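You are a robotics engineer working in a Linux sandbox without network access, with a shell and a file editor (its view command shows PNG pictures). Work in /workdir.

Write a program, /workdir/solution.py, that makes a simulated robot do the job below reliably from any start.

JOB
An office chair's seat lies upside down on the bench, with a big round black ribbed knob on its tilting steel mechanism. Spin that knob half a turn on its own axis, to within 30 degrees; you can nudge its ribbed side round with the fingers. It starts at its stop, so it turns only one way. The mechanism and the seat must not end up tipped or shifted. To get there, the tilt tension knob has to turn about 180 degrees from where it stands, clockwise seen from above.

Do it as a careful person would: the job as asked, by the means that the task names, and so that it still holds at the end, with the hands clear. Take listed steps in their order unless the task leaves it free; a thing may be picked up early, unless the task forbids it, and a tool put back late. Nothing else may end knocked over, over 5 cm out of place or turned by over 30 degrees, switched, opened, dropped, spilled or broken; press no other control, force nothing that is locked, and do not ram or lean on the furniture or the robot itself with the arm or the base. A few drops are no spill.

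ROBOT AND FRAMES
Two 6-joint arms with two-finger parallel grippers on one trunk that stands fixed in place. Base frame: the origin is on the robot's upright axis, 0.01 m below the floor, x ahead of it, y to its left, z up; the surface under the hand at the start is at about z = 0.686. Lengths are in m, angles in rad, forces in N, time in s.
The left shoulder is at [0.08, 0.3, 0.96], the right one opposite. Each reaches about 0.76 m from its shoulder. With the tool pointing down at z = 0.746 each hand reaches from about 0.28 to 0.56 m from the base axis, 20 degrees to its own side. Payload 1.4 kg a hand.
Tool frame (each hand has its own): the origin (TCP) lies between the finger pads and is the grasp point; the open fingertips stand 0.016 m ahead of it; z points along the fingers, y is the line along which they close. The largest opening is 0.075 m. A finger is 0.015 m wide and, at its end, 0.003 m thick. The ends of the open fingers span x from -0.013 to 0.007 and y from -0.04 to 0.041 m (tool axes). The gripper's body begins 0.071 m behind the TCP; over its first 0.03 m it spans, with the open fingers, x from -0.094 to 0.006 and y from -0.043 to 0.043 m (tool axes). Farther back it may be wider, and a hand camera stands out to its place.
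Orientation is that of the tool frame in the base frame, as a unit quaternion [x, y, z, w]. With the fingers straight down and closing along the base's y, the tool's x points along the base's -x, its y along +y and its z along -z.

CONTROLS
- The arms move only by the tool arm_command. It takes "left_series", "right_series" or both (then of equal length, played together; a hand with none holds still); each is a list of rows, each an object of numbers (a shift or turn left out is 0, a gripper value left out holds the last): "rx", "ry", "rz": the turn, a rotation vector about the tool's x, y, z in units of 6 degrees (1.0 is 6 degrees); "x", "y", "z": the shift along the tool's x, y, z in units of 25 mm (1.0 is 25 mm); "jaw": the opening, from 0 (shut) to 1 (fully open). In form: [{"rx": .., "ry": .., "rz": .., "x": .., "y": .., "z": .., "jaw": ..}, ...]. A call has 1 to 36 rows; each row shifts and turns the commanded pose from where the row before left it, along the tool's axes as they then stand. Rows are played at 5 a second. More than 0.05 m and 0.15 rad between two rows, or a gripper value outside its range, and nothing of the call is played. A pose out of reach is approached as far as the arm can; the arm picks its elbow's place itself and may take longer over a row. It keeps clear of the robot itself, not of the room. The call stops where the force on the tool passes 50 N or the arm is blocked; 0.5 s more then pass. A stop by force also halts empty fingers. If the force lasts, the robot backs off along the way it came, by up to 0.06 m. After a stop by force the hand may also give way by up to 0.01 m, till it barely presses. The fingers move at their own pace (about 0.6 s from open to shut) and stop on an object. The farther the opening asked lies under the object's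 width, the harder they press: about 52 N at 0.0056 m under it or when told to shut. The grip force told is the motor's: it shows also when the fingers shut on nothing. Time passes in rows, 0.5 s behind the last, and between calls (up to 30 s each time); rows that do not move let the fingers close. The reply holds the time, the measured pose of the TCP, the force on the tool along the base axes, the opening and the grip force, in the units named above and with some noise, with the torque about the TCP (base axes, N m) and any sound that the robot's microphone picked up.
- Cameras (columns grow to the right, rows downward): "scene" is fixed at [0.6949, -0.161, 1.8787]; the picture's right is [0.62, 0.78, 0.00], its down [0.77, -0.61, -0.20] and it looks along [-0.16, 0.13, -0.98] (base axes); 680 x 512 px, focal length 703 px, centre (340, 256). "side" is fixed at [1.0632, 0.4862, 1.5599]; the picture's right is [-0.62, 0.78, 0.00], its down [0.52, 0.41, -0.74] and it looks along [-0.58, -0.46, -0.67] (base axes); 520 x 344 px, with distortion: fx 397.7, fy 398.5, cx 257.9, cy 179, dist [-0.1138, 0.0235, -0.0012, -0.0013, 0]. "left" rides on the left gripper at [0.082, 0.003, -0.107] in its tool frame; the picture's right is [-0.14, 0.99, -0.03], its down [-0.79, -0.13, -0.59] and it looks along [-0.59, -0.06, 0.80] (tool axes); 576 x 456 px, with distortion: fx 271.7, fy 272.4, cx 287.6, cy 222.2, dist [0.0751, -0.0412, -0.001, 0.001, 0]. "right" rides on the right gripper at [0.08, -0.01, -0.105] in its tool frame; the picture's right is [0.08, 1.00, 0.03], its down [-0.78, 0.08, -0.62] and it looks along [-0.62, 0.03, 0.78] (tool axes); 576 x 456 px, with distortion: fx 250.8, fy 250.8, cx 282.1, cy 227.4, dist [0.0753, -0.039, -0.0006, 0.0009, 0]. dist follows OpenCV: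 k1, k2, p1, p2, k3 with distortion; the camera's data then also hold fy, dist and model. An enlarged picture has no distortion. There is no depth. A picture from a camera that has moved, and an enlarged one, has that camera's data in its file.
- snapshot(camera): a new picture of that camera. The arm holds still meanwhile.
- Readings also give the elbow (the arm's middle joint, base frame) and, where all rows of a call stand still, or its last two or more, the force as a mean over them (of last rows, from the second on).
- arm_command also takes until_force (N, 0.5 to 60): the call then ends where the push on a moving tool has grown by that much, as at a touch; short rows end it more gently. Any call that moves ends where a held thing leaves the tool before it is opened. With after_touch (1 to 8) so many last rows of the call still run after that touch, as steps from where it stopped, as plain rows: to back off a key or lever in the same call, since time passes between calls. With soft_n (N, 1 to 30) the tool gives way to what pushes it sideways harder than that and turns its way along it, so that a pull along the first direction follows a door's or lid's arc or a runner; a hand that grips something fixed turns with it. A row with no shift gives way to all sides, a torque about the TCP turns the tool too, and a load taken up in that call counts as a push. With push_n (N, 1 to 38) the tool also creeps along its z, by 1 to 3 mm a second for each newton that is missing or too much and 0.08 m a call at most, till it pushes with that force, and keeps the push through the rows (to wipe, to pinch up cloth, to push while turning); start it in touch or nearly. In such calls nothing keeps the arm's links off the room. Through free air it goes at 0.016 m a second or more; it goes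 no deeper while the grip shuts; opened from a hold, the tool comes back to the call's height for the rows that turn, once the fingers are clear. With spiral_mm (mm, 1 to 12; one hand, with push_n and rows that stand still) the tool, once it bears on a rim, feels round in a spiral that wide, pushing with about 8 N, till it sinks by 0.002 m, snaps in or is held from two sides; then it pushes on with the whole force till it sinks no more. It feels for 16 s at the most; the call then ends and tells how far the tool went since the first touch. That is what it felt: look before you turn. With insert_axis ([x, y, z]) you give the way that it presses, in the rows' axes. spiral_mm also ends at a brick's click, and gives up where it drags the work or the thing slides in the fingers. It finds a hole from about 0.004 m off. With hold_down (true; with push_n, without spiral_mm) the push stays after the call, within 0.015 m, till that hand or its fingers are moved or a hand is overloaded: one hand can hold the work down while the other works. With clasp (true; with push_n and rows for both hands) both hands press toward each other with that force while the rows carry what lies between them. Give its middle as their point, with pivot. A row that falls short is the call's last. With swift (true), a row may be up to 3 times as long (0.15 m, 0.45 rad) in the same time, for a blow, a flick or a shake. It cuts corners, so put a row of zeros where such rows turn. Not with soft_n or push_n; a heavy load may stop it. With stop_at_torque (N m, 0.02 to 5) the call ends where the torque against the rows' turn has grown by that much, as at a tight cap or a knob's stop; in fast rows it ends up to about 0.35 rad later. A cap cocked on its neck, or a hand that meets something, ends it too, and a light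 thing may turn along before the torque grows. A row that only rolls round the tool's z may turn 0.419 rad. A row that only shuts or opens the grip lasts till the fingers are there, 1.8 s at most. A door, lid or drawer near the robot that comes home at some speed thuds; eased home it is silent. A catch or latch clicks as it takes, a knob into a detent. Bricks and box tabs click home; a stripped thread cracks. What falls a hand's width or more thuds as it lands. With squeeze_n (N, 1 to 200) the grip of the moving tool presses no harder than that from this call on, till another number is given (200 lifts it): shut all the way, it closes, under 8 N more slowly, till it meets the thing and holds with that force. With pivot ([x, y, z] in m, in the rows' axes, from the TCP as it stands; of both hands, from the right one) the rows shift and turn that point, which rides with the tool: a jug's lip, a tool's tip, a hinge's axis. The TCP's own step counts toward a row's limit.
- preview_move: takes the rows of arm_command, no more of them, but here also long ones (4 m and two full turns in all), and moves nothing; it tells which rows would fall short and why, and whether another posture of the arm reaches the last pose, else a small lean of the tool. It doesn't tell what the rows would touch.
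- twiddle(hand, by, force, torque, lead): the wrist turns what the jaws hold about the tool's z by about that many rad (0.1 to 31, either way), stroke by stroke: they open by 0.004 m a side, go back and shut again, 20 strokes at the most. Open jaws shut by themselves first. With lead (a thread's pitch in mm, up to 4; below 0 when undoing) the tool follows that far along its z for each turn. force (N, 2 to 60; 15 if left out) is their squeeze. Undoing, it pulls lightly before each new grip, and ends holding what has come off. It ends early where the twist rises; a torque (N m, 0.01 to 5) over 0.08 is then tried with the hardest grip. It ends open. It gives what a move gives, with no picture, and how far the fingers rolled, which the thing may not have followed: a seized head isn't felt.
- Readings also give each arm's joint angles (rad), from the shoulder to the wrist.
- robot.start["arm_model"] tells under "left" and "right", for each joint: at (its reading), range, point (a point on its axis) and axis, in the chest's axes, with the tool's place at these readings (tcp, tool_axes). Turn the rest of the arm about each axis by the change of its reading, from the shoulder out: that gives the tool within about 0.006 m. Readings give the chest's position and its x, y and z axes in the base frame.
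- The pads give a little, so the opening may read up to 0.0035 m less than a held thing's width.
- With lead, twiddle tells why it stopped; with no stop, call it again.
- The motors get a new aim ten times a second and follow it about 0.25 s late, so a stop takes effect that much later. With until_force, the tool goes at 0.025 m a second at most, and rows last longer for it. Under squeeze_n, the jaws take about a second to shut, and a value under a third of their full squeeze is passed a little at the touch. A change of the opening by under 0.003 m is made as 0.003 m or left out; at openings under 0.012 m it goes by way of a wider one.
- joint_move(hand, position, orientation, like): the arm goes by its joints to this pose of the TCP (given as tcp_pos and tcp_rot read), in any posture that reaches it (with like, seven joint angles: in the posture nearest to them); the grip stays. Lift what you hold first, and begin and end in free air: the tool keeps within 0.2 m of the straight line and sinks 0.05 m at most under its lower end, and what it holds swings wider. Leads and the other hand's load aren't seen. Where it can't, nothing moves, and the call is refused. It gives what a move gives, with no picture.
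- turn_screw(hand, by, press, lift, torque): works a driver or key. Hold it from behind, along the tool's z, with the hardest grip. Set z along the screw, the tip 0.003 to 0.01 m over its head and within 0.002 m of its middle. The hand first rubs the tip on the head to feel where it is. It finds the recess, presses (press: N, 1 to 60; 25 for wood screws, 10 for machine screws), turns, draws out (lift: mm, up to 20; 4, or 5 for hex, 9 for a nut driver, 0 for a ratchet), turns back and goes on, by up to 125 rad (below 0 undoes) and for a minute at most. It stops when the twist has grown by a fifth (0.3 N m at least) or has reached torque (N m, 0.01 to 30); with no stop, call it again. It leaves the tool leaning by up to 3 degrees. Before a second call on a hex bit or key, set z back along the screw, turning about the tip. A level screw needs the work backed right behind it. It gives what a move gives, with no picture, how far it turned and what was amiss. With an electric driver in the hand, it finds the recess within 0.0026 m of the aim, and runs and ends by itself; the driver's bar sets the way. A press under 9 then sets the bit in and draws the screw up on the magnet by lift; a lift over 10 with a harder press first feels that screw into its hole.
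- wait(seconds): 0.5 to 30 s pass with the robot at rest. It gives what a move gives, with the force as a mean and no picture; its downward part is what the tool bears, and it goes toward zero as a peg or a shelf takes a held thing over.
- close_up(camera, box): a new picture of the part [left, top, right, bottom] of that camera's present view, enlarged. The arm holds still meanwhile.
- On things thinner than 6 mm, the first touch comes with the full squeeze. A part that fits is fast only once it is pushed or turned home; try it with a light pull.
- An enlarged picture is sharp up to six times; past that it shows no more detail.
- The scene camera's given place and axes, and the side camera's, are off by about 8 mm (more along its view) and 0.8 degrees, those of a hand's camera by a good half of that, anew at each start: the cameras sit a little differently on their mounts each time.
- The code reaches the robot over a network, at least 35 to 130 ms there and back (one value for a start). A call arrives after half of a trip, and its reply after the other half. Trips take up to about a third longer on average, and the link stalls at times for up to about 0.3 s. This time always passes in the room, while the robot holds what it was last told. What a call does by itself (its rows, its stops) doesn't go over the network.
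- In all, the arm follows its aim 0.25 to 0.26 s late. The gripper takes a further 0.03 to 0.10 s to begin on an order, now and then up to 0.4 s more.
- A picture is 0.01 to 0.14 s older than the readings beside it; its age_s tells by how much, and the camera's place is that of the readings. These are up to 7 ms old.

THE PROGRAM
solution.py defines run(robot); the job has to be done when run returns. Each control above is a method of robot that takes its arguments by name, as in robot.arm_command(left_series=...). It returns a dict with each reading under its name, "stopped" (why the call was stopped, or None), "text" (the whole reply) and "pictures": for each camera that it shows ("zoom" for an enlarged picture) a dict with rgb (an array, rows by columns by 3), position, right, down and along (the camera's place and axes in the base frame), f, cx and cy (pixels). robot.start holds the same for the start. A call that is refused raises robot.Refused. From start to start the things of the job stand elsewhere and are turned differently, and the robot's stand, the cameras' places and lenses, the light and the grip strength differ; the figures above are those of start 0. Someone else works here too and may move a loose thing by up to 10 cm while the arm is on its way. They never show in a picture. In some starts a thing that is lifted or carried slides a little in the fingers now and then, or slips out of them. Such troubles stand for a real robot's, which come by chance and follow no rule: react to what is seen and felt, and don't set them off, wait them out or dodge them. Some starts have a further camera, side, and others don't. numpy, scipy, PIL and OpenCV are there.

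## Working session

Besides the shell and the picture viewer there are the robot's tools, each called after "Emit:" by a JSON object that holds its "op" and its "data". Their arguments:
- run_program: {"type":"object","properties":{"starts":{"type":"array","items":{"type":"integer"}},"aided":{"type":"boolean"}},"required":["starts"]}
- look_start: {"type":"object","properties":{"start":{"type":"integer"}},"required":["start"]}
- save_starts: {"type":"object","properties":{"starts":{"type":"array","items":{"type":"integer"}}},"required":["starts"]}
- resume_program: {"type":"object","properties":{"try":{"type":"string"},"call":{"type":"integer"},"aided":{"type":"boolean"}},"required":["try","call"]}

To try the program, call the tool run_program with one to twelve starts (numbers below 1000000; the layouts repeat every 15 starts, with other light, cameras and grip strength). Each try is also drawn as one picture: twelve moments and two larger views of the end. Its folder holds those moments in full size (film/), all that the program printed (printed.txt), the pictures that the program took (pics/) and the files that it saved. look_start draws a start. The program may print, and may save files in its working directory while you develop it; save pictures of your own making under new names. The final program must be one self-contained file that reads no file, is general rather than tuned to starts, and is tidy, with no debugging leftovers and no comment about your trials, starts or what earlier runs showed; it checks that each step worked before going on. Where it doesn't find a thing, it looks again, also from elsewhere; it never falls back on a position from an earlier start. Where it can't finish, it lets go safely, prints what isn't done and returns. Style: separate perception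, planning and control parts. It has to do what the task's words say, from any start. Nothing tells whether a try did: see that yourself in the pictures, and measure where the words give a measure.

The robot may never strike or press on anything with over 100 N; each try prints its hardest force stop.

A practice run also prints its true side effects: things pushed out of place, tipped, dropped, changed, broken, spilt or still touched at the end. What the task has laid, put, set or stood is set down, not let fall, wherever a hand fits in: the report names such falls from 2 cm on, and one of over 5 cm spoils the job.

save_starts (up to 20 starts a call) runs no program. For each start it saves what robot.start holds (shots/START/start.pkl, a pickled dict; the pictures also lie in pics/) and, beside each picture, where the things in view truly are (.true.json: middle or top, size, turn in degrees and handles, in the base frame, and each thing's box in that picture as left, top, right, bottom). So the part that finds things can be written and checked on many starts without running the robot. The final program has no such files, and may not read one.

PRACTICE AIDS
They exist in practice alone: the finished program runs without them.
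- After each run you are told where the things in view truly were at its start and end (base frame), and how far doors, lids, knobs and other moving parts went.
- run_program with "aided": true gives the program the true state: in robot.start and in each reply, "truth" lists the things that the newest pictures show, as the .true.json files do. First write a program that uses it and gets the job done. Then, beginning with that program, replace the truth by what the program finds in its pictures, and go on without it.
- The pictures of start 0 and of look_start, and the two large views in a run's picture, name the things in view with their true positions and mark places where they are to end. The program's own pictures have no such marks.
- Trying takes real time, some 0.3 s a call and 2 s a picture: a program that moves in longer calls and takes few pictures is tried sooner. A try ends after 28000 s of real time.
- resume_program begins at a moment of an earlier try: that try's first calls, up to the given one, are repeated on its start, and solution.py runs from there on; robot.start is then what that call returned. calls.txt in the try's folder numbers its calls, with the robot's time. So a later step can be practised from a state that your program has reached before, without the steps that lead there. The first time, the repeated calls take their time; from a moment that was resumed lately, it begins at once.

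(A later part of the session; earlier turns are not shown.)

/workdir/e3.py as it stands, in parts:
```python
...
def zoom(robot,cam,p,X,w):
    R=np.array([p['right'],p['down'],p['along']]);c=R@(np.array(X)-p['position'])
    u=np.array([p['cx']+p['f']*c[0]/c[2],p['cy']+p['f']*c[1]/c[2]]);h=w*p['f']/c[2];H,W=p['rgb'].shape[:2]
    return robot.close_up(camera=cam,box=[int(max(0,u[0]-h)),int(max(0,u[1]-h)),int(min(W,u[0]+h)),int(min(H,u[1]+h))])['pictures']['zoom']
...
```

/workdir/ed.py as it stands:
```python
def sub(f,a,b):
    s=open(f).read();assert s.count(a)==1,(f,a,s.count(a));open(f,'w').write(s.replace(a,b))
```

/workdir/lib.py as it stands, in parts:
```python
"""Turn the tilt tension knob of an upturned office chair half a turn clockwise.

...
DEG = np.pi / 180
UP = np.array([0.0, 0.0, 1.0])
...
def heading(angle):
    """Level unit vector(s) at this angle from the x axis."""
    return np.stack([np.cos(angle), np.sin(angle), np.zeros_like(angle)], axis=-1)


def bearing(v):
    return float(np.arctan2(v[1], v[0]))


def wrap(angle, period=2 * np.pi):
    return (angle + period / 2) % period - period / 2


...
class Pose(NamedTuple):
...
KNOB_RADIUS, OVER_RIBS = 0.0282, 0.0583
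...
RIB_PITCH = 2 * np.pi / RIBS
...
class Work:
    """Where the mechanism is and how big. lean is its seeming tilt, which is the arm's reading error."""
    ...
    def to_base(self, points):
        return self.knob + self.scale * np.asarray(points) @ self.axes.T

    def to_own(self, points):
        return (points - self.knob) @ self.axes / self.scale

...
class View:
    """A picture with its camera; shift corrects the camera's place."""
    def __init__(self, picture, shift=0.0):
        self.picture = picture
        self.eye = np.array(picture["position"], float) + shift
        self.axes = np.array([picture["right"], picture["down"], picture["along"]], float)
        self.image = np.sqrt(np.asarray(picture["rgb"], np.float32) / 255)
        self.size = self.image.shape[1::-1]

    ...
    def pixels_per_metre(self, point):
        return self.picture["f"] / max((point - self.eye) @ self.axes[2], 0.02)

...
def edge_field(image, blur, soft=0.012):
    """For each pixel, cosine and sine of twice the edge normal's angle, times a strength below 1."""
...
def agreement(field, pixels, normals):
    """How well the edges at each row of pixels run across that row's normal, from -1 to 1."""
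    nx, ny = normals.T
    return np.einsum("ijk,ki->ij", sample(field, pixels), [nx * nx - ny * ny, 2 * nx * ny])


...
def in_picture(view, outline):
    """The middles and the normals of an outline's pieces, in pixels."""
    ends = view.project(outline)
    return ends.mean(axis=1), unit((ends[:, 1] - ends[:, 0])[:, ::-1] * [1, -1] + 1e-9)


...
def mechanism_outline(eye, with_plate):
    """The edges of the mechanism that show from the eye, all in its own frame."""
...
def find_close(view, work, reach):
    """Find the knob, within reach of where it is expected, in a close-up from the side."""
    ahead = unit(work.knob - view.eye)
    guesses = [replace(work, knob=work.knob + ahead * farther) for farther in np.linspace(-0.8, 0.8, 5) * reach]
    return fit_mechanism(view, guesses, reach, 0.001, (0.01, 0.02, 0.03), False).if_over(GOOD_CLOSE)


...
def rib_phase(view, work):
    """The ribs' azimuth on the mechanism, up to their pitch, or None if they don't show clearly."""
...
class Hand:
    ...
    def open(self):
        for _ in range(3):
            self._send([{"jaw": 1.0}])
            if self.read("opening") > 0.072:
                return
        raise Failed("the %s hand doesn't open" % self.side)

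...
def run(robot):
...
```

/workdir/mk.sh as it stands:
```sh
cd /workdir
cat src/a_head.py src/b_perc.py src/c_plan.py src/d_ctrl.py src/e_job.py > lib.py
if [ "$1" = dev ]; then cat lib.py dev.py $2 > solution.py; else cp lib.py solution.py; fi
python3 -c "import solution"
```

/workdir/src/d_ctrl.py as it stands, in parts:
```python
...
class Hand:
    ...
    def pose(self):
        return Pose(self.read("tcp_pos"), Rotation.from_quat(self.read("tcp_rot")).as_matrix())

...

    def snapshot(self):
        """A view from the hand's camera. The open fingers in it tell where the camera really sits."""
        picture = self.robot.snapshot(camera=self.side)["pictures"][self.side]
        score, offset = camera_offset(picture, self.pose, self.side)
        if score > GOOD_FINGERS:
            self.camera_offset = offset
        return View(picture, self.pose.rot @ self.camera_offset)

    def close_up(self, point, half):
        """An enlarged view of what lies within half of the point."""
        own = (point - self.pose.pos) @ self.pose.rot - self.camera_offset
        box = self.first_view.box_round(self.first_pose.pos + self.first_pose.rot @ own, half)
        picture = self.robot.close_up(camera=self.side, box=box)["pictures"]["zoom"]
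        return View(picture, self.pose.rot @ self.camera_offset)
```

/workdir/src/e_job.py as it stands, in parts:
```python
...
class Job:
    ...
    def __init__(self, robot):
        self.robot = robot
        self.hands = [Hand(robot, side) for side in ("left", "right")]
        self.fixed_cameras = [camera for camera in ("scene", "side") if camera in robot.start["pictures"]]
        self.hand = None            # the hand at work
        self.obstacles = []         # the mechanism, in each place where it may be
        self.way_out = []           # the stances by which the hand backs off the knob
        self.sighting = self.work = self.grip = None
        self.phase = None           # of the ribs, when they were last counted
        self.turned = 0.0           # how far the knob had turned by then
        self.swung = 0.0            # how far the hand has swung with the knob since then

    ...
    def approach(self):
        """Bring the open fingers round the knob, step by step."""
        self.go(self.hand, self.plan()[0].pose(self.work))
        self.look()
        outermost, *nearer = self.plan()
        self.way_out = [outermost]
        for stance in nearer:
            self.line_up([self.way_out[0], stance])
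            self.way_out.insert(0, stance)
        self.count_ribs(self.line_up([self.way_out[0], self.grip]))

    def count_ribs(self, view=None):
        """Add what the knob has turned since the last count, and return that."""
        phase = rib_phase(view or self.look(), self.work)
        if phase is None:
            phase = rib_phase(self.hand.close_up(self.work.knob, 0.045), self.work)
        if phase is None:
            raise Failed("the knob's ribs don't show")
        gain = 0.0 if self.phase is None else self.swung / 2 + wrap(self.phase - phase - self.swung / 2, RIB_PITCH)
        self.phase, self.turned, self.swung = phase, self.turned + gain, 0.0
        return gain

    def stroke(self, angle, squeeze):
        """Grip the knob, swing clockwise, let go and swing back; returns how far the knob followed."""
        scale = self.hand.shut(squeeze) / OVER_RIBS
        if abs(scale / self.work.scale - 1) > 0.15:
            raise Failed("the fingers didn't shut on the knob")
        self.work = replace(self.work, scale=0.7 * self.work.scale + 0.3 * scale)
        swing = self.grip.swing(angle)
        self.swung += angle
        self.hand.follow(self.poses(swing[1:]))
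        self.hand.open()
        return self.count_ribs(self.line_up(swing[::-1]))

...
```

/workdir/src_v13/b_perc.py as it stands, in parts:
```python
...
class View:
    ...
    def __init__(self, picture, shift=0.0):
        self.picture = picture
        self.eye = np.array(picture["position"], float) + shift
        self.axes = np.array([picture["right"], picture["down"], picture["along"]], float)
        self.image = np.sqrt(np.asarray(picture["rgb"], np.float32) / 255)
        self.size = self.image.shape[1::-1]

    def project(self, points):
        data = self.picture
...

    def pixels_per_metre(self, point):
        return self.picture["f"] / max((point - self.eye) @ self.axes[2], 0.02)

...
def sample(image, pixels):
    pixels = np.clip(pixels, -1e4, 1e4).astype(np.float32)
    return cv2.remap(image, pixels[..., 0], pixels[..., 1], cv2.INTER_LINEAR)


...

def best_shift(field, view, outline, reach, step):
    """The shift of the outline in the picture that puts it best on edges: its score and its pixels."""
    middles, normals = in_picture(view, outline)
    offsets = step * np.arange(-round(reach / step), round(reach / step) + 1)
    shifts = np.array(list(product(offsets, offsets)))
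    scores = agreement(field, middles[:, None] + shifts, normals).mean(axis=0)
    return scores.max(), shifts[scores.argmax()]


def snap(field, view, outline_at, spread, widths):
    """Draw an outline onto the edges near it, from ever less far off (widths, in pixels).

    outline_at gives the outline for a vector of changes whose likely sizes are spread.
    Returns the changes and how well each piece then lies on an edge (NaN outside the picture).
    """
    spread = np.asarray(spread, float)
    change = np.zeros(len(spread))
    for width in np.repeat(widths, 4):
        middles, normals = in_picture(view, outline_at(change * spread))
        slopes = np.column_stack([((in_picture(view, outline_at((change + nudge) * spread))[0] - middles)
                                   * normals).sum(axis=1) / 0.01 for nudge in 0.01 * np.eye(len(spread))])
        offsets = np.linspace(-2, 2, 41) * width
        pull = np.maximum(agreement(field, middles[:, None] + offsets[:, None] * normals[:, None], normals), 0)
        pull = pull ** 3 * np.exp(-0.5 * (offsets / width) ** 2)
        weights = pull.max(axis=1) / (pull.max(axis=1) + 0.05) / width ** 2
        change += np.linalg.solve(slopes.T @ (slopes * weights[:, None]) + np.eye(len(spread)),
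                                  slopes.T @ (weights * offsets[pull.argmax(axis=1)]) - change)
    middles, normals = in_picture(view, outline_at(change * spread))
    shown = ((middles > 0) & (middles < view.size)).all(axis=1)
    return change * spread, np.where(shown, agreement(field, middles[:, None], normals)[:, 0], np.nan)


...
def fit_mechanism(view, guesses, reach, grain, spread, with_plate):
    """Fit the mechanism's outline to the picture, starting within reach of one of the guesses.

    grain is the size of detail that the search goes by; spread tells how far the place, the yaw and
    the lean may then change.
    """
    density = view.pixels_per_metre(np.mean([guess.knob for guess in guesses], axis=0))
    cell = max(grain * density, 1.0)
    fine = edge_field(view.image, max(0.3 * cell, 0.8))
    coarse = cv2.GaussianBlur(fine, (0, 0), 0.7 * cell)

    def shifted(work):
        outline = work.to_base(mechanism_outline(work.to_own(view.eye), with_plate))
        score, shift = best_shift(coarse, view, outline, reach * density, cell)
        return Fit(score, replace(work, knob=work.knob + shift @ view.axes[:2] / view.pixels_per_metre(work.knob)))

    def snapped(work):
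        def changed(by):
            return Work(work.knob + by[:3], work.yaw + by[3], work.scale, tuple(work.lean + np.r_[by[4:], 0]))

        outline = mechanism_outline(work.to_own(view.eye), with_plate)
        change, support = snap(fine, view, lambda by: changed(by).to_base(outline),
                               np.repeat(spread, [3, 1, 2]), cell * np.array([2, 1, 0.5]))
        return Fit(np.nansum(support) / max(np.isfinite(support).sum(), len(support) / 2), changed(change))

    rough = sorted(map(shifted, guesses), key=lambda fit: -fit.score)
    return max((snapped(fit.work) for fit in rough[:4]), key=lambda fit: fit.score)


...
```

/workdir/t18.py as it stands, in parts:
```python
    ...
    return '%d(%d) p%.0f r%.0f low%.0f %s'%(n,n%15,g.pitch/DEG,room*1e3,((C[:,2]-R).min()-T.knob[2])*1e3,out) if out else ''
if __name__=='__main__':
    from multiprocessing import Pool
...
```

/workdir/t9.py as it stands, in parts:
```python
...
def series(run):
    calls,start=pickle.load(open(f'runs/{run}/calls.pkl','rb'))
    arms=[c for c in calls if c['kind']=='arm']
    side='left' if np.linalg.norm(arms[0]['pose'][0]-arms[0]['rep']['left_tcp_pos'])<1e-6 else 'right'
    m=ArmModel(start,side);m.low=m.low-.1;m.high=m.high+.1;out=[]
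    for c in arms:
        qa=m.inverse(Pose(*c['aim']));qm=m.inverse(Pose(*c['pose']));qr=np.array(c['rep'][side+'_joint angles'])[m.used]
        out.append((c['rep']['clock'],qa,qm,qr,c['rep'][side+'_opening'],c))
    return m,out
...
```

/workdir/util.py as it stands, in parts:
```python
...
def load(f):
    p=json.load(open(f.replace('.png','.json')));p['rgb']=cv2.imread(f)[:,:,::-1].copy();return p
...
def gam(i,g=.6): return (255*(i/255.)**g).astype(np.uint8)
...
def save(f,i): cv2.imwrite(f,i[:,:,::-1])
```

```bash
cd /workdir && cat > ov.py <<'E'
from lib import *
from util import *
import pickle,glob,sys
def ov(run,k,size=640):
    calls,start=pickle.load(open(f'runs/{run}/calls.pkl','rb'));fits=[c for c in calls if c['kind']=='fit']
    fs=sorted(glob.glob(f'runs/{run}/pics/*zoom.png'));p=load(fs[k]);f=fits[k];v=View(p,f['eye']-np.array(p['position']));w=Work(*f['work'])
    s=size/p['rgb'].shape[1];im=cv2.resize(gam(p['rgb']),None,fx=s,fy=s)
    o=w.to_base(mechanism_outline(w.to_own(v.eye),False));m,nn=in_picture(v,o)
    cell=max(.001*v.pixels_per_metre(w.knob),1);a=agreement(edge_field(v.image,max(.3*cell,.8)),m[:,None],nn)[:,0]
    for q,b in zip(m,a): cv2.circle(im,tuple(int(x) for x in q*s),2,(0,255,0) if b>.3 else (255,0,0),-1)
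    cv2.putText(im,'%s %d %.2f'%(run,k,f['score']),(5,20),0,.6,(255,255,0),2)
    out=np.zeros((size,size,3),np.uint8);out[:min(size,im.shape[0])]=im[:size];return out
if __name__=='__main__':
    a=sys.argv[1:];save('a.png',np.hstack([ov(r,int(k)) for r,k in zip(a[::2],a[1::2])]))
E
grep -E "close|lookout" runs/013_start11/log.txt | cut -c1-110 | head -9;grep -E "close|lookout" runs/013_start11/log.txt | cut -c1-110 | tail -2; python3 ov.py 013_start11 1 013_start11 8
```

```text
    lookout 0.47 [535.1 -81.7 805.1] yaw 143.4 s 0.909 [-0.3  1.8] 
    close 0.65 [539.0 -68.0 795.7] yaw 142.9 s 0.946 [-0.1  1.9] TCP back/side/up [ 113.9    5.9   39.0]
    close 0.60 [538.1 -66.2 794.4] yaw 142.5 s 0.946 [ 0.1  2.0] TCP back/side/up [ 62.4   1.0   6.6]
    close 0.61 [536.8 -62.5 795.1] yaw 142.3 s 0.946 [ 0.1  1.6] TCP back/side/up [37.8  0.4 -3.5]
    close 0.44 [537.2 -64.6 793.8] yaw 142.9 s 0.946 [-3.6  0.2] TCP back/side/up [ 1.5 -1.2  1.6]
    close 0.40 [537.8 -65.6 791.8] yaw 142.8 s 0.948 [-6.6 -0.7] TCP back/side/up [ 2.9  2.1  0.3]
    close 0.38 [537.7 -66.0 791.7] yaw 142.0 s 0.954 [-7.3 -1.5] TCP back/side/up [ 2.6  1.5 -1.7]
    close 0.36 [537.6 -65.5 791.0] yaw 141.4 s 0.955 [-7.8 -2.6] TCP back/side/up [ 3.5  2.5 -2.4]
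    close 0.34 [538.3 -67.5 790.1] yaw 142.0 s 0.952 [-9.9 -2.8] TCP back/side/up [ 1.4  2.3 -2.0]
    close 0.40 [538.1 -70.9 789.4] yaw 141.6 s 0.955 [-9.5 -2.1] TCP back/side/up [-3.2  6.4 -3.4]
    close 0.57 [539.7 -67.0 794.8] yaw 142.3 s 0.955 [-0.9  1.5] TCP back/side/up [ 99.2   7.1  26.9]
```

View /workdir/a.png

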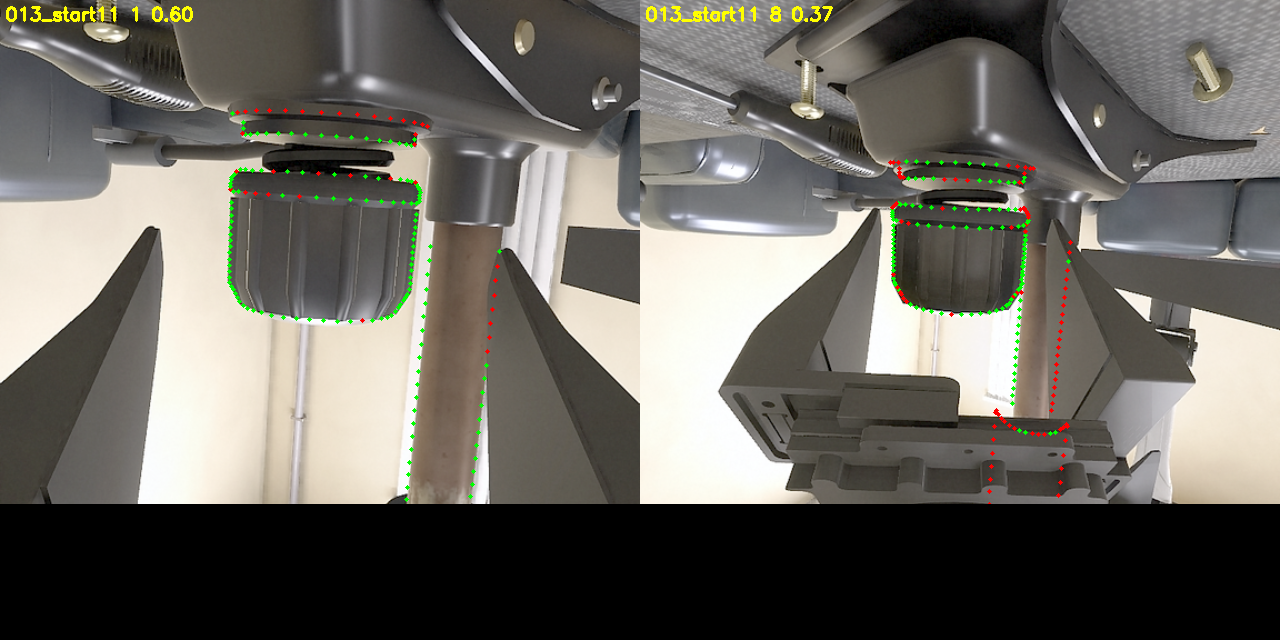

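```bash
cd /workdir && python3 - <<'E'
from ed import sub
f='src/b_perc.py'
sub(f,'''        self.size = self.image.shape[1::-1]
''','''        self.size = self.image.shape[1::-1]
        self.clear = np.ones(self.image.shape[:2], np.float32)      # 0 where something blocks the view
''')
sub(f,'''    def pixels_per_metre(self, point):
''','''    def block(self, corners):
        """Mark what a convex body with these corners hides."""
        cv2.fillConvexPoly(self.clear, cv2.convexHull(self.project(corners).astype(np.int32)), 0)

    def pixels_per_metre(self, point):
''')
sub(f,'''def best_shift(field''','''def hand_blocks():
    """The corners of the open fingers and of their slide, with a margin, in the tool frame."""
    finger = [(8, 36, 17), (8, 42, 17), (-5, 36, 17), (8, 63, -50), (8, 38, -63), (8, 63, -63), (-57, 38, -38)]
    slide = list(product((8, -60), (-63, 63), (-60, -100)))
    return [np.array(block) / 1000 for block in (finger, np.multiply(finger, [1, -1, 1]), slide)]


def best_shift(field''')
sub(f,'''(NaN outside the picture)''','''(NaN where it doesn't show)''')
sub(f,'''    shown = ((middles > 0) & (middles < view.size)).all(axis=1)
''','''    shown = sample(view.clear, middles[:, None])[:, 0] > 0.5
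''')
sub(f,'''    fine = edge_field(view.image, max(0.3 * cell, 0.8))
''','''    fine = edge_field(view.image, max(0.3 * cell, 0.8)) * view.clear[..., None]
''')
f='src/d_ctrl.py'
sub(f,'''            self.camera_offset = offset
        return View(picture, self.pose.rot @ self.camera_offset)
''','''            self.camera_offset = offset
        return self._view(picture)
''')
sub(f,'''        picture = self.robot.close_up(camera=self.side, box=box)["pictures"]["zoom"]
        return View(picture, self.pose.rot @ self.camera_offset)
''','''        return self._view(self.robot.close_up(camera=self.side, box=box)["pictures"]["zoom"])
''')
sub(f,'''    def snapshot(self):
''','''    def _view(self, picture):
        view = View(picture, self.pose.rot @ self.camera_offset)
        for corners in hand_blocks():
            view.block(self.pose.pos + corners @ self.pose.rot.T)
        return view

    def snapshot(self):
''')
E
sh mk.sh dev
python3 - <<'E'
from ed import sub
sub('ov.py',"    s=size/","    P=Pose(*f['pose'])\n    for c in hand_blocks(): v.block(P.pos+c@P.rot.T)\n    p['rgb'][v.clear==0,2]=160\n    s=size/")
E
python3 ov.py 013_start11 8 014_start7 2
```

```text
(no output)
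```

View /workdir/a.png

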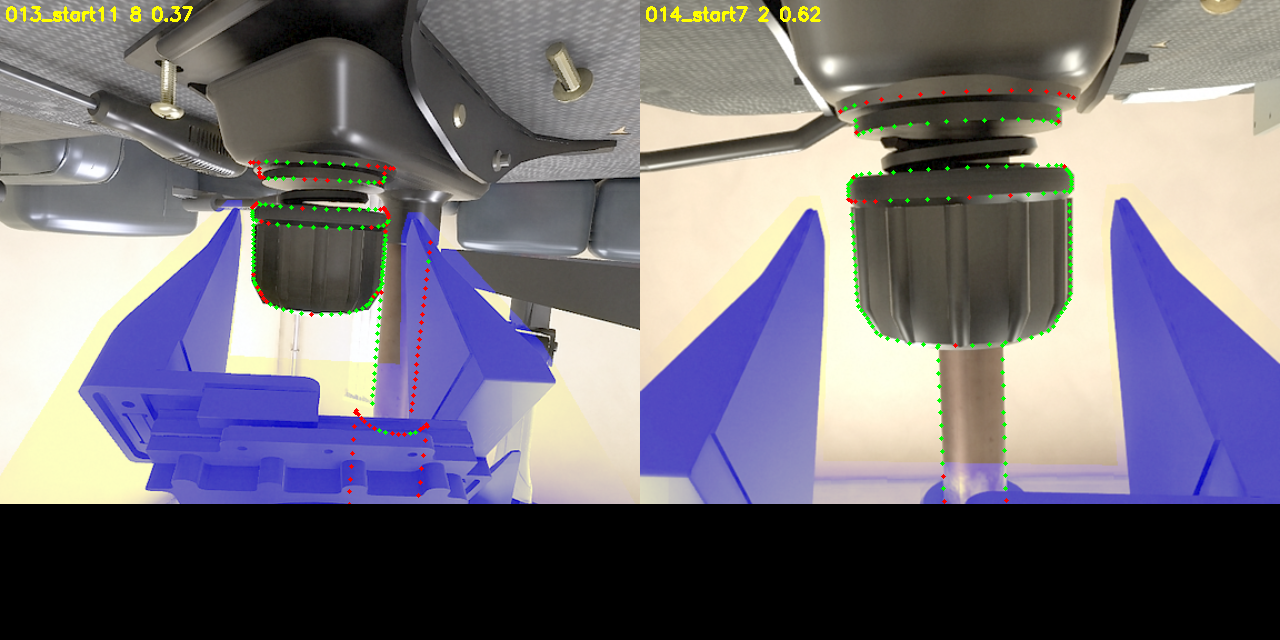

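```bash
cd /workdir && python3 -c "
from ed import sub
sub('src/b_perc.py','product((8, -60), (-63, 63), (-60, -100))','product((8, -25), (-63, 63), (-60, -100))')" && sh mk.sh dev && cat > t20.py <<'E'
import lib
from lib import *
from util import load
import pickle,glob,sys
_fm=lib.fit_mechanism;S=[]
def fm(*a): r=_fm(*a);S.append(r.score);return r
lib.fit_mechanism=fm;lib.GOOD_CLOSE=0
def one(run):
    calls,start=pickle.load(open(f'{run}/calls.pkl','rb'));fits=[c for c in calls if c['kind']=='fit']
    fs=sorted(glob.glob(f'{run}/pics/*zoom.png'))
    if len(fs)!=len(fits) or len(fs)<8: return run+' skip'
    w=Work(*fits[0]['work']);S.clear();A=[];B=[]
    for f,fn in zip(fits,fs):
        p=load(fn);v=View(p,f['eye']-np.array(p['position']));P=Pose(*f['pose']);o=Work(*f['work'])
        for c in hand_blocks(): v.block(P.pos+c@P.rot.T)
        w=find_close(v,replace(w,scale=o.scale),.025)
        out=-heading(bearing(P.rot[:,2]));M=np.array([out,np.cross(out,UP)])
        A.append(np.r_[M@o.lean,o.yaw]/DEG);B.append(np.r_[M@w.lean,w.yaw]/DEG)
    A=np.array(A);B=np.array(B)
    d=lambda A:np.abs(A-A[1]).max(0).round(1)
    return '%s n%d old min %.2f dev %s | new min %.2f dev %s'%(run[5:],len(fs),min(f['score'] for f in fits),d(A),min(S),d(B))
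if __name__=='__main__':
    from multiprocessing import Pool
    cv2.setNumThreads(1)
    print('\n'.join(Pool(2).map(one,sorted(sum([glob.glob(a) for a in sys.argv[1:]],[])))))
E
time python3 t20.py 'runs/013*' 'runs/014*' 'runs/011*'
```

```text
runs/011_start0 skip
011_start1 n19 old min 0.46 dev [0.8 2.6 0.4] | new min 0.55 dev [0.6 1.5 0.9]
runs/011_start11 skip
runs/011_start13 skip
011_start14 n18 old min 0.45 dev [0.4 2.9 0.7] | new min 0.52 dev [0.9 2.5 0.9]
011_start2 n20 old min 0.47 dev [1.2 1.7 0.6] | new min 0.54 dev [0.4 1.7 1.3]
011_start4 n17 old min 0.44 dev [0.3 1.7 0.9] | new min 0.50 dev [0.6 2.4 1. ]
011_start5 n19 old min 0.46 dev [0.5 1.5 0.8] | new min 0.53 dev [0.4 1.9 5.8]
011_start6 n17 old min 0.44 dev [0.9 2.5 0.9] | new min 0.53 dev [0.6 2.1 1.1]
011_start7 n17 old min 0.51 dev [0.5 4.2 0.3] | new min 0.51 dev [0.5 2.6 1.2]
011_start8 n17 old min 0.45 dev [0.5 1.9 0.6] | new min 0.48 dev [0.6 2.4 1.5]
011_start9 n25 old min 0.44 dev [0.9 1.9 0.7] | new min 0.49 dev [0.9 2.4 1.9]
013_start0 n34 old min 0.38 dev [0.7 2.6 0.9] | new min 0.38 dev [0.8 3.9 3.6]
013_start10 n17 old min 0.42 dev [0.8 3.1 1. ] | new min 0.44 dev [0.6 1.3 0.6]
013_start11 n23 old min 0.33 dev [ 3.  11.6  1.1] | new min 0.51 dev [0.9 2.7 1.4]
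013_start12 n36 old min 0.47 dev [1.1 2.6 0.8] | new min 0.56 dev [0.6 1.6 0.8]
013_start13 n35 old min 0.42 dev [0.7 2.4 1. ] | new min 0.55 dev [0.9 2.6 2. ]
013_start9 n23 old min 0.46 dev [0.8 3.4 1.5] | new min 0.44 dev [0.5 3.4 3.7]
014_start0 n16 old min 0.41 dev [0.6 3.3 1. ] | new min 0.48 dev [0.9 4.1 0.8]
014_start12 n16 old min 0.51 dev [0.4 0.6 0.8] | new min 0.57 dev [0.4 1.7 0.9]
014_start13 n15 old min 0.49 dev [1.2 3.3 1. ] | new min 0.55 dev [1.  2.5 0.9]
014_start2 n16 old min 0.47 dev [0.6 1.8 0.9] | new min 0.52 dev [0.6 1.6 1.1]
014_start7 n16 old min 0.53 dev [0.6 3.5 0.3] | new min 0.53 dev [0.6 2.9 0.4]
014_start9 n17 old min 0.47 dev [0.8 3.  0.7] | new min 0.50 dev [1.  1.5 2.1]
real	0m44.587s
user	1m13.094s
sys	0m7.070s
```

```bash
cd /workdir && cat > t21.py <<'E'
from t20 import *
def one(run):
    calls,start=pickle.load(open(f'{run}/calls.pkl','rb'));fits=[];ang=0;shut=False
    for c in calls:
        if c['kind']=='arm':
            for x in c['rep'].get('truth',[]):
                if x['name']=='tilt tension knob': ang=x['now']
            if min(c['rep']['left_opening'],c['rep']['right_opening'])<.07: shut=True
        else: fits.append(dict(c,ang=ang,shut=shut));shut=False
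    fs=sorted(glob.glob(f'{run}/pics/*zoom.png'))
    if len(fs)!=len(fits) or len(fs)<8: return ''
    w=Work(*fits[0]['work']);S.clear();E=[];anchor=None;C=[];prev=w
    for f,fn in zip(fits,fs):
        p=load(fn);v=View(p,f['eye']-np.array(p['position']));P=Pose(*f['pose']);o=Work(*f['work'])
        for c in hand_blocks(): v.block(P.pos+c@P.rot.T)
        if f['shut']: w=replace(anchor,knob=w.knob)
        w=find_close(v,replace(w,scale=o.scale),.025)
        far=np.linalg.norm(P.pos-w.knob)>.022
        if far: anchor=w
        r=rib_phase(v,w)
        if not far or f is fits[-1]: E.append([r/DEG+f['ang'],(r+w.yaw)/DEG+f['ang']] if r is not None else [np.nan]*2)
    E=wrap(np.array(E)-E[0],30);D=np.diff(E,axis=0)
    return '%s min %.2f  own: sd %.1f maxstep %.1f end %.1f | base: sd %.1f maxstep %.1f end %.1f'%(run[5:],min(S),*[x for k in (0,1) for x in (E[:,k].std(),np.abs(D[:-1,k]).max(),E[-1,k])])
if __name__=='__main__':
    from multiprocessing import Pool
    cv2.setNumThreads(1)
    print('\n'.join(filter(None,Pool(2).map(one,sorted(sum([glob.glob(a) for a in sys.argv[1:]],[]))))))
E
time python3 t21.py 'runs/013*' 'runs/014*' 'runs/011*'
```

```text
011_start1 min 0.55  own: sd 0.4 maxstep 1.3 end -0.1 | base: sd 0.4 maxstep 1.2 end -0.2
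011_start14 min 0.54  own: sd 0.9 maxstep 3.1 end -0.6 | base: sd 0.8 maxstep 2.4 end -0.9
011_start2 min 0.53  own: sd 1.1 maxstep 3.9 end -0.0 | base: sd 1.1 maxstep 3.6 end -0.2
011_start4 min 0.49  own: sd 9.5 maxstep 27.1 end 4.3 | base: sd 9.6 maxstep 27.8 end 4.6
011_start5 min 0.53  own: sd 1.5 maxstep 4.3 end 0.0 | base: sd 0.7 maxstep 3.1 end -0.4
011_start6 min 0.53  own: sd 0.4 maxstep 1.2 end -0.3 | base: sd 0.4 maxstep 1.0 end -0.2
011_start7 min 0.49  own: sd 0.9 maxstep 2.7 end -0.6 | base: sd 0.6 maxstep 1.6 end -0.6
011_start8 min 0.48  own: sd 1.2 maxstep 5.8 end 2.6 | base: sd 1.0 maxstep 4.7 end 1.2
011_start9 min 0.52  own: sd 1.2 maxstep 4.4 end -1.3 | base: sd 0.9 maxstep 3.3 end -1.1
013_start0 min 0.47  own: sd 1.4 maxstep 6.3 end 1.4 | base: sd 1.0 maxstep 3.3 end 0.0
013_start10 min 0.44  own: sd 0.9 maxstep 2.8 end -0.5 | base: sd 0.9 maxstep 2.7 end -1.3
013_start11 min 0.52  own: sd 0.9 maxstep 3.2 end -0.2 | base: sd 0.7 maxstep 1.6 end -1.0
013_start12 min 0.55  own: sd 0.7 maxstep 1.9 end 1.6 | base: sd 0.6 maxstep 1.8 end 1.0
013_start13 min 0.55  own: sd 1.0 maxstep 3.6 end 1.7 | base: sd 0.7 maxstep 1.8 end 0.6
013_start9 min 0.46  own: sd 1.2 maxstep 4.5 end -3.3 | base: sd 1.2 maxstep 4.0 end -2.7
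014_start0 min 0.48  own: sd 0.7 maxstep 1.3 end 1.4 | base: sd 0.6 maxstep 1.2 end 0.3
014_start12 min 0.57  own: sd 0.8 maxstep 1.4 end 2.4 | base: sd 0.7 maxstep 1.6 end 1.9
014_start13 min 0.55  own: sd 0.6 maxstep 1.5 end 1.7 | base: sd 0.5 maxstep 1.2 end 0.3
014_start2 min 0.51  own: sd 0.8 maxstep 1.9 end 1.2 | base: sd 0.6 maxstep 1.6 end 0.3
014_start7 min 0.52  own: sd 0.6 maxstep 1.3 end -1.8 | base: sd 0.6 maxstep 1.4 end -1.5
014_start9 min 0.50  own: sd 1.6 maxstep 4.4 end -1.3 | base: sd 1.5 maxstep 4.6 end -2.3
real	0m48.743s
user	1m19.065s
sys	0m7.741s
```

```bash
cd /workdir && cat > t22.py <<'E'
# cache unrolled strips with the true angle
from t20 import *
def one(run):
    calls,start=pickle.load(open(f'{run}/calls.pkl','rb'));fits=[];ang=0;shut=False
    for c in calls:
        if c['kind']=='arm':
            for x in c['rep'].get('truth',[]):
                if x['name']=='tilt tension knob': ang=x['now']
            if min(c['rep']['left_opening'],c['rep']['right_opening'])<.07: shut=True
        else: fits.append(dict(c,ang=ang,shut=shut));shut=False
    fs=sorted(glob.glob(f'{run}/pics/*zoom.png'))
    if len(fs)!=len(fits) or len(fs)<8: return None
    w=Work(*fits[0]['work']);E=[]
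    for f,fn in zip(fits,fs):
        p=load(fn);v=View(p,f['eye']-np.array(p['position']));P=Pose(*f['pose']);o=Work(*f['work'])
        for c in hand_blocks(): v.block(P.pos+c@P.rot.T)
        if f['shut']: w=replace(anchor,knob=w.knob)
        w=find_close(v,replace(w,scale=o.scale),.025)
        far=np.linalg.norm(P.pos-w.knob)
        if far>.022: anchor=w
        r=rib_phase(v,w)
        angles=bearing(w.to_own(v.eye))+np.arange(-60,60,.25)*DEG
        side=(KNOB_RADIUS-.001)*heading(angles)+np.linspace(-.012,.010,80)[:,None,None]*UP
        E.append(dict(fn=fn,far=far,ang=f['ang'],r=r,angles=angles,strip=sample(v.image,v.project(w.to_base(side))),w=w,eye=v.eye,pose=P))
    return run[5:],E
if __name__=='__main__':
    from multiprocessing import Pool
    cv2.setNumThreads(1)
    try: D=pickle.load(open('strips.pkl','rb'))
    except Exception: D={}
    D.update(filter(None,Pool(2).map(one,sorted(sum([glob.glob(a) for a in sys.argv[1:]],[])))));pickle.dump(D,open('strips.pkl','wb'))
E
python3 t22.py 'runs/013*' 'runs/014*' 'runs/011*'; cat > t23.py <<'E'
from lib import *
from util import *
import pickle,sys
D=pickle.load(open('strips.pkl','rb'));cols=[]
for run in sys.argv[1:]:
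    E=D[run];print(run,' '.join('%.0f:%.1f'%(e['far']*1e3,wrap((e['r'] or np.nan)/DEG+e['ang'],30)) for e in E))
    ims=[]
    for e in E[:17]:
        s=e['strip'].mean(2);s=np.clip((s-s.mean())/s.std()*55+128,0,255).astype(np.uint8);s=cv2.cvtColor(cv2.resize(s,(480,48),interpolation=cv2.INTER_AREA),cv2.COLOR_GRAY2RGB)
        if e['r'] is not None: s[-8:,np.abs(wrap(e['angles']-e['r'],RIB_PITCH))<.3*DEG]=(255,0,0)
        s[:8,np.abs(wrap(e['angles']+e['ang']*DEG,RIB_PITCH))<.3*DEG]=(0,255,0);s[-1]=0
        ims.append(s)
    ims+=[0*ims[0]]*(17-len(ims));cols.append(np.vstack(ims))
save('a.png',np.hstack(cols))
E
python3 t23.py 011_start4 014_start9 011_start8
```

```text
011_start4 103:1.5 65:3.6 36:2.3 5:0.6 6:-13.5 3:13.6 2:-0.5 4:14.8 2:0.0 4:14.9 3:0.4 4:-14.6 3:0.7 5:-13.0 2:-0.1 5:14.5 9:4.9
014_start9 104:2.0 64:0.9 35:1.7 7:2.1 3:3.6 4:3.3 6:-0.1 4:3.1 4:-0.6 5:3.3 5:-0.8 4:2.4 3:2.7 3:2.0 4:4.3 3:-0.0 102:0.8
011_start8 119:2.8 65:3.7 35:2.8 6:-1.8 4:4.0 2:1.3 3:0.6 4:1.5 4:0.1 4:0.5 3:0.9 5:0.2 3:0.4 4:0.9 3:0.5 5:0.6 2:0.8
```

View /workdir/a.png

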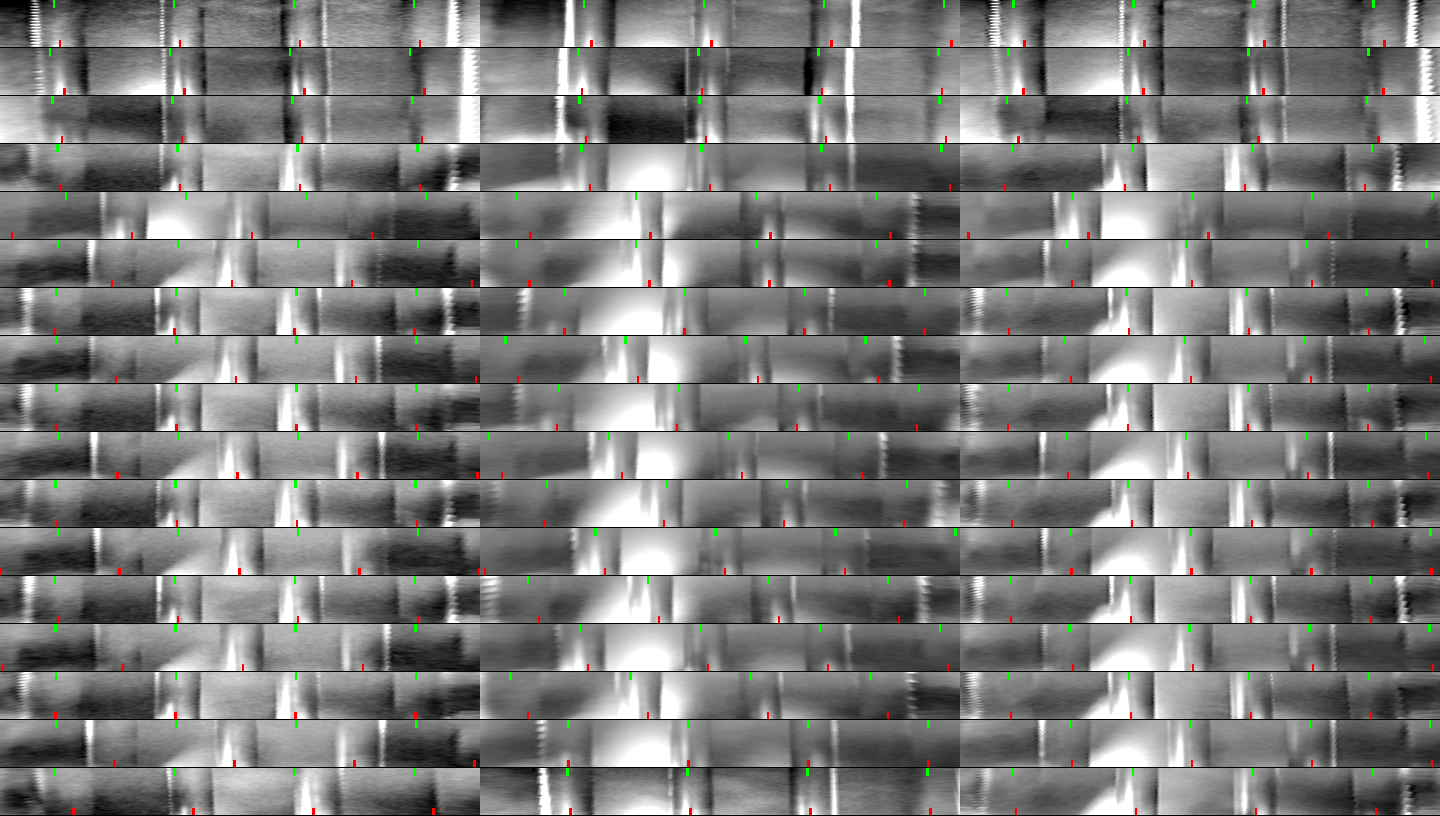

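```bash
cd /workdir && python3 - <<'E'
from ed import sub
f='src/e_job.py'
sub(f,'''        self.sighting = self.work = self.grip = None
''','''        self.sighting = None        # the mechanism as seen from afar,
        self.overview = None        # as last seen before the fingers hid the gas lift,
        self.work = None            # and as seen last of all
        self.grip = None            # the stance in which each stroke begins
''')
sub(f,'''            self.way_out.insert(0, stance)
''','''            self.way_out.insert(0, stance)
        self.overview = self.work
''')
sub(f,'''        self.work = replace(self.work, scale=0.7 * self.work.scale + 0.3 * scale)
''','''        self.work = replace(self.overview, knob=self.work.knob, scale=0.7 * self.work.scale + 0.3 * scale)
''')
sub(f,'''        gain = 0.0 if self.phase is None else self.swung / 2 + wrap(self.phase - phase - self.swung / 2, RIB_PITCH)
''','''        likely = 0.7 * self.swung       # within half a pitch both of a full turn and of a full slip
        gain = 0.0 if self.phase is None else likely + wrap(self.phase - phase - likely, RIB_PITCH)
''')
E
sh mk.sh dev
```

```text
(no output)
```

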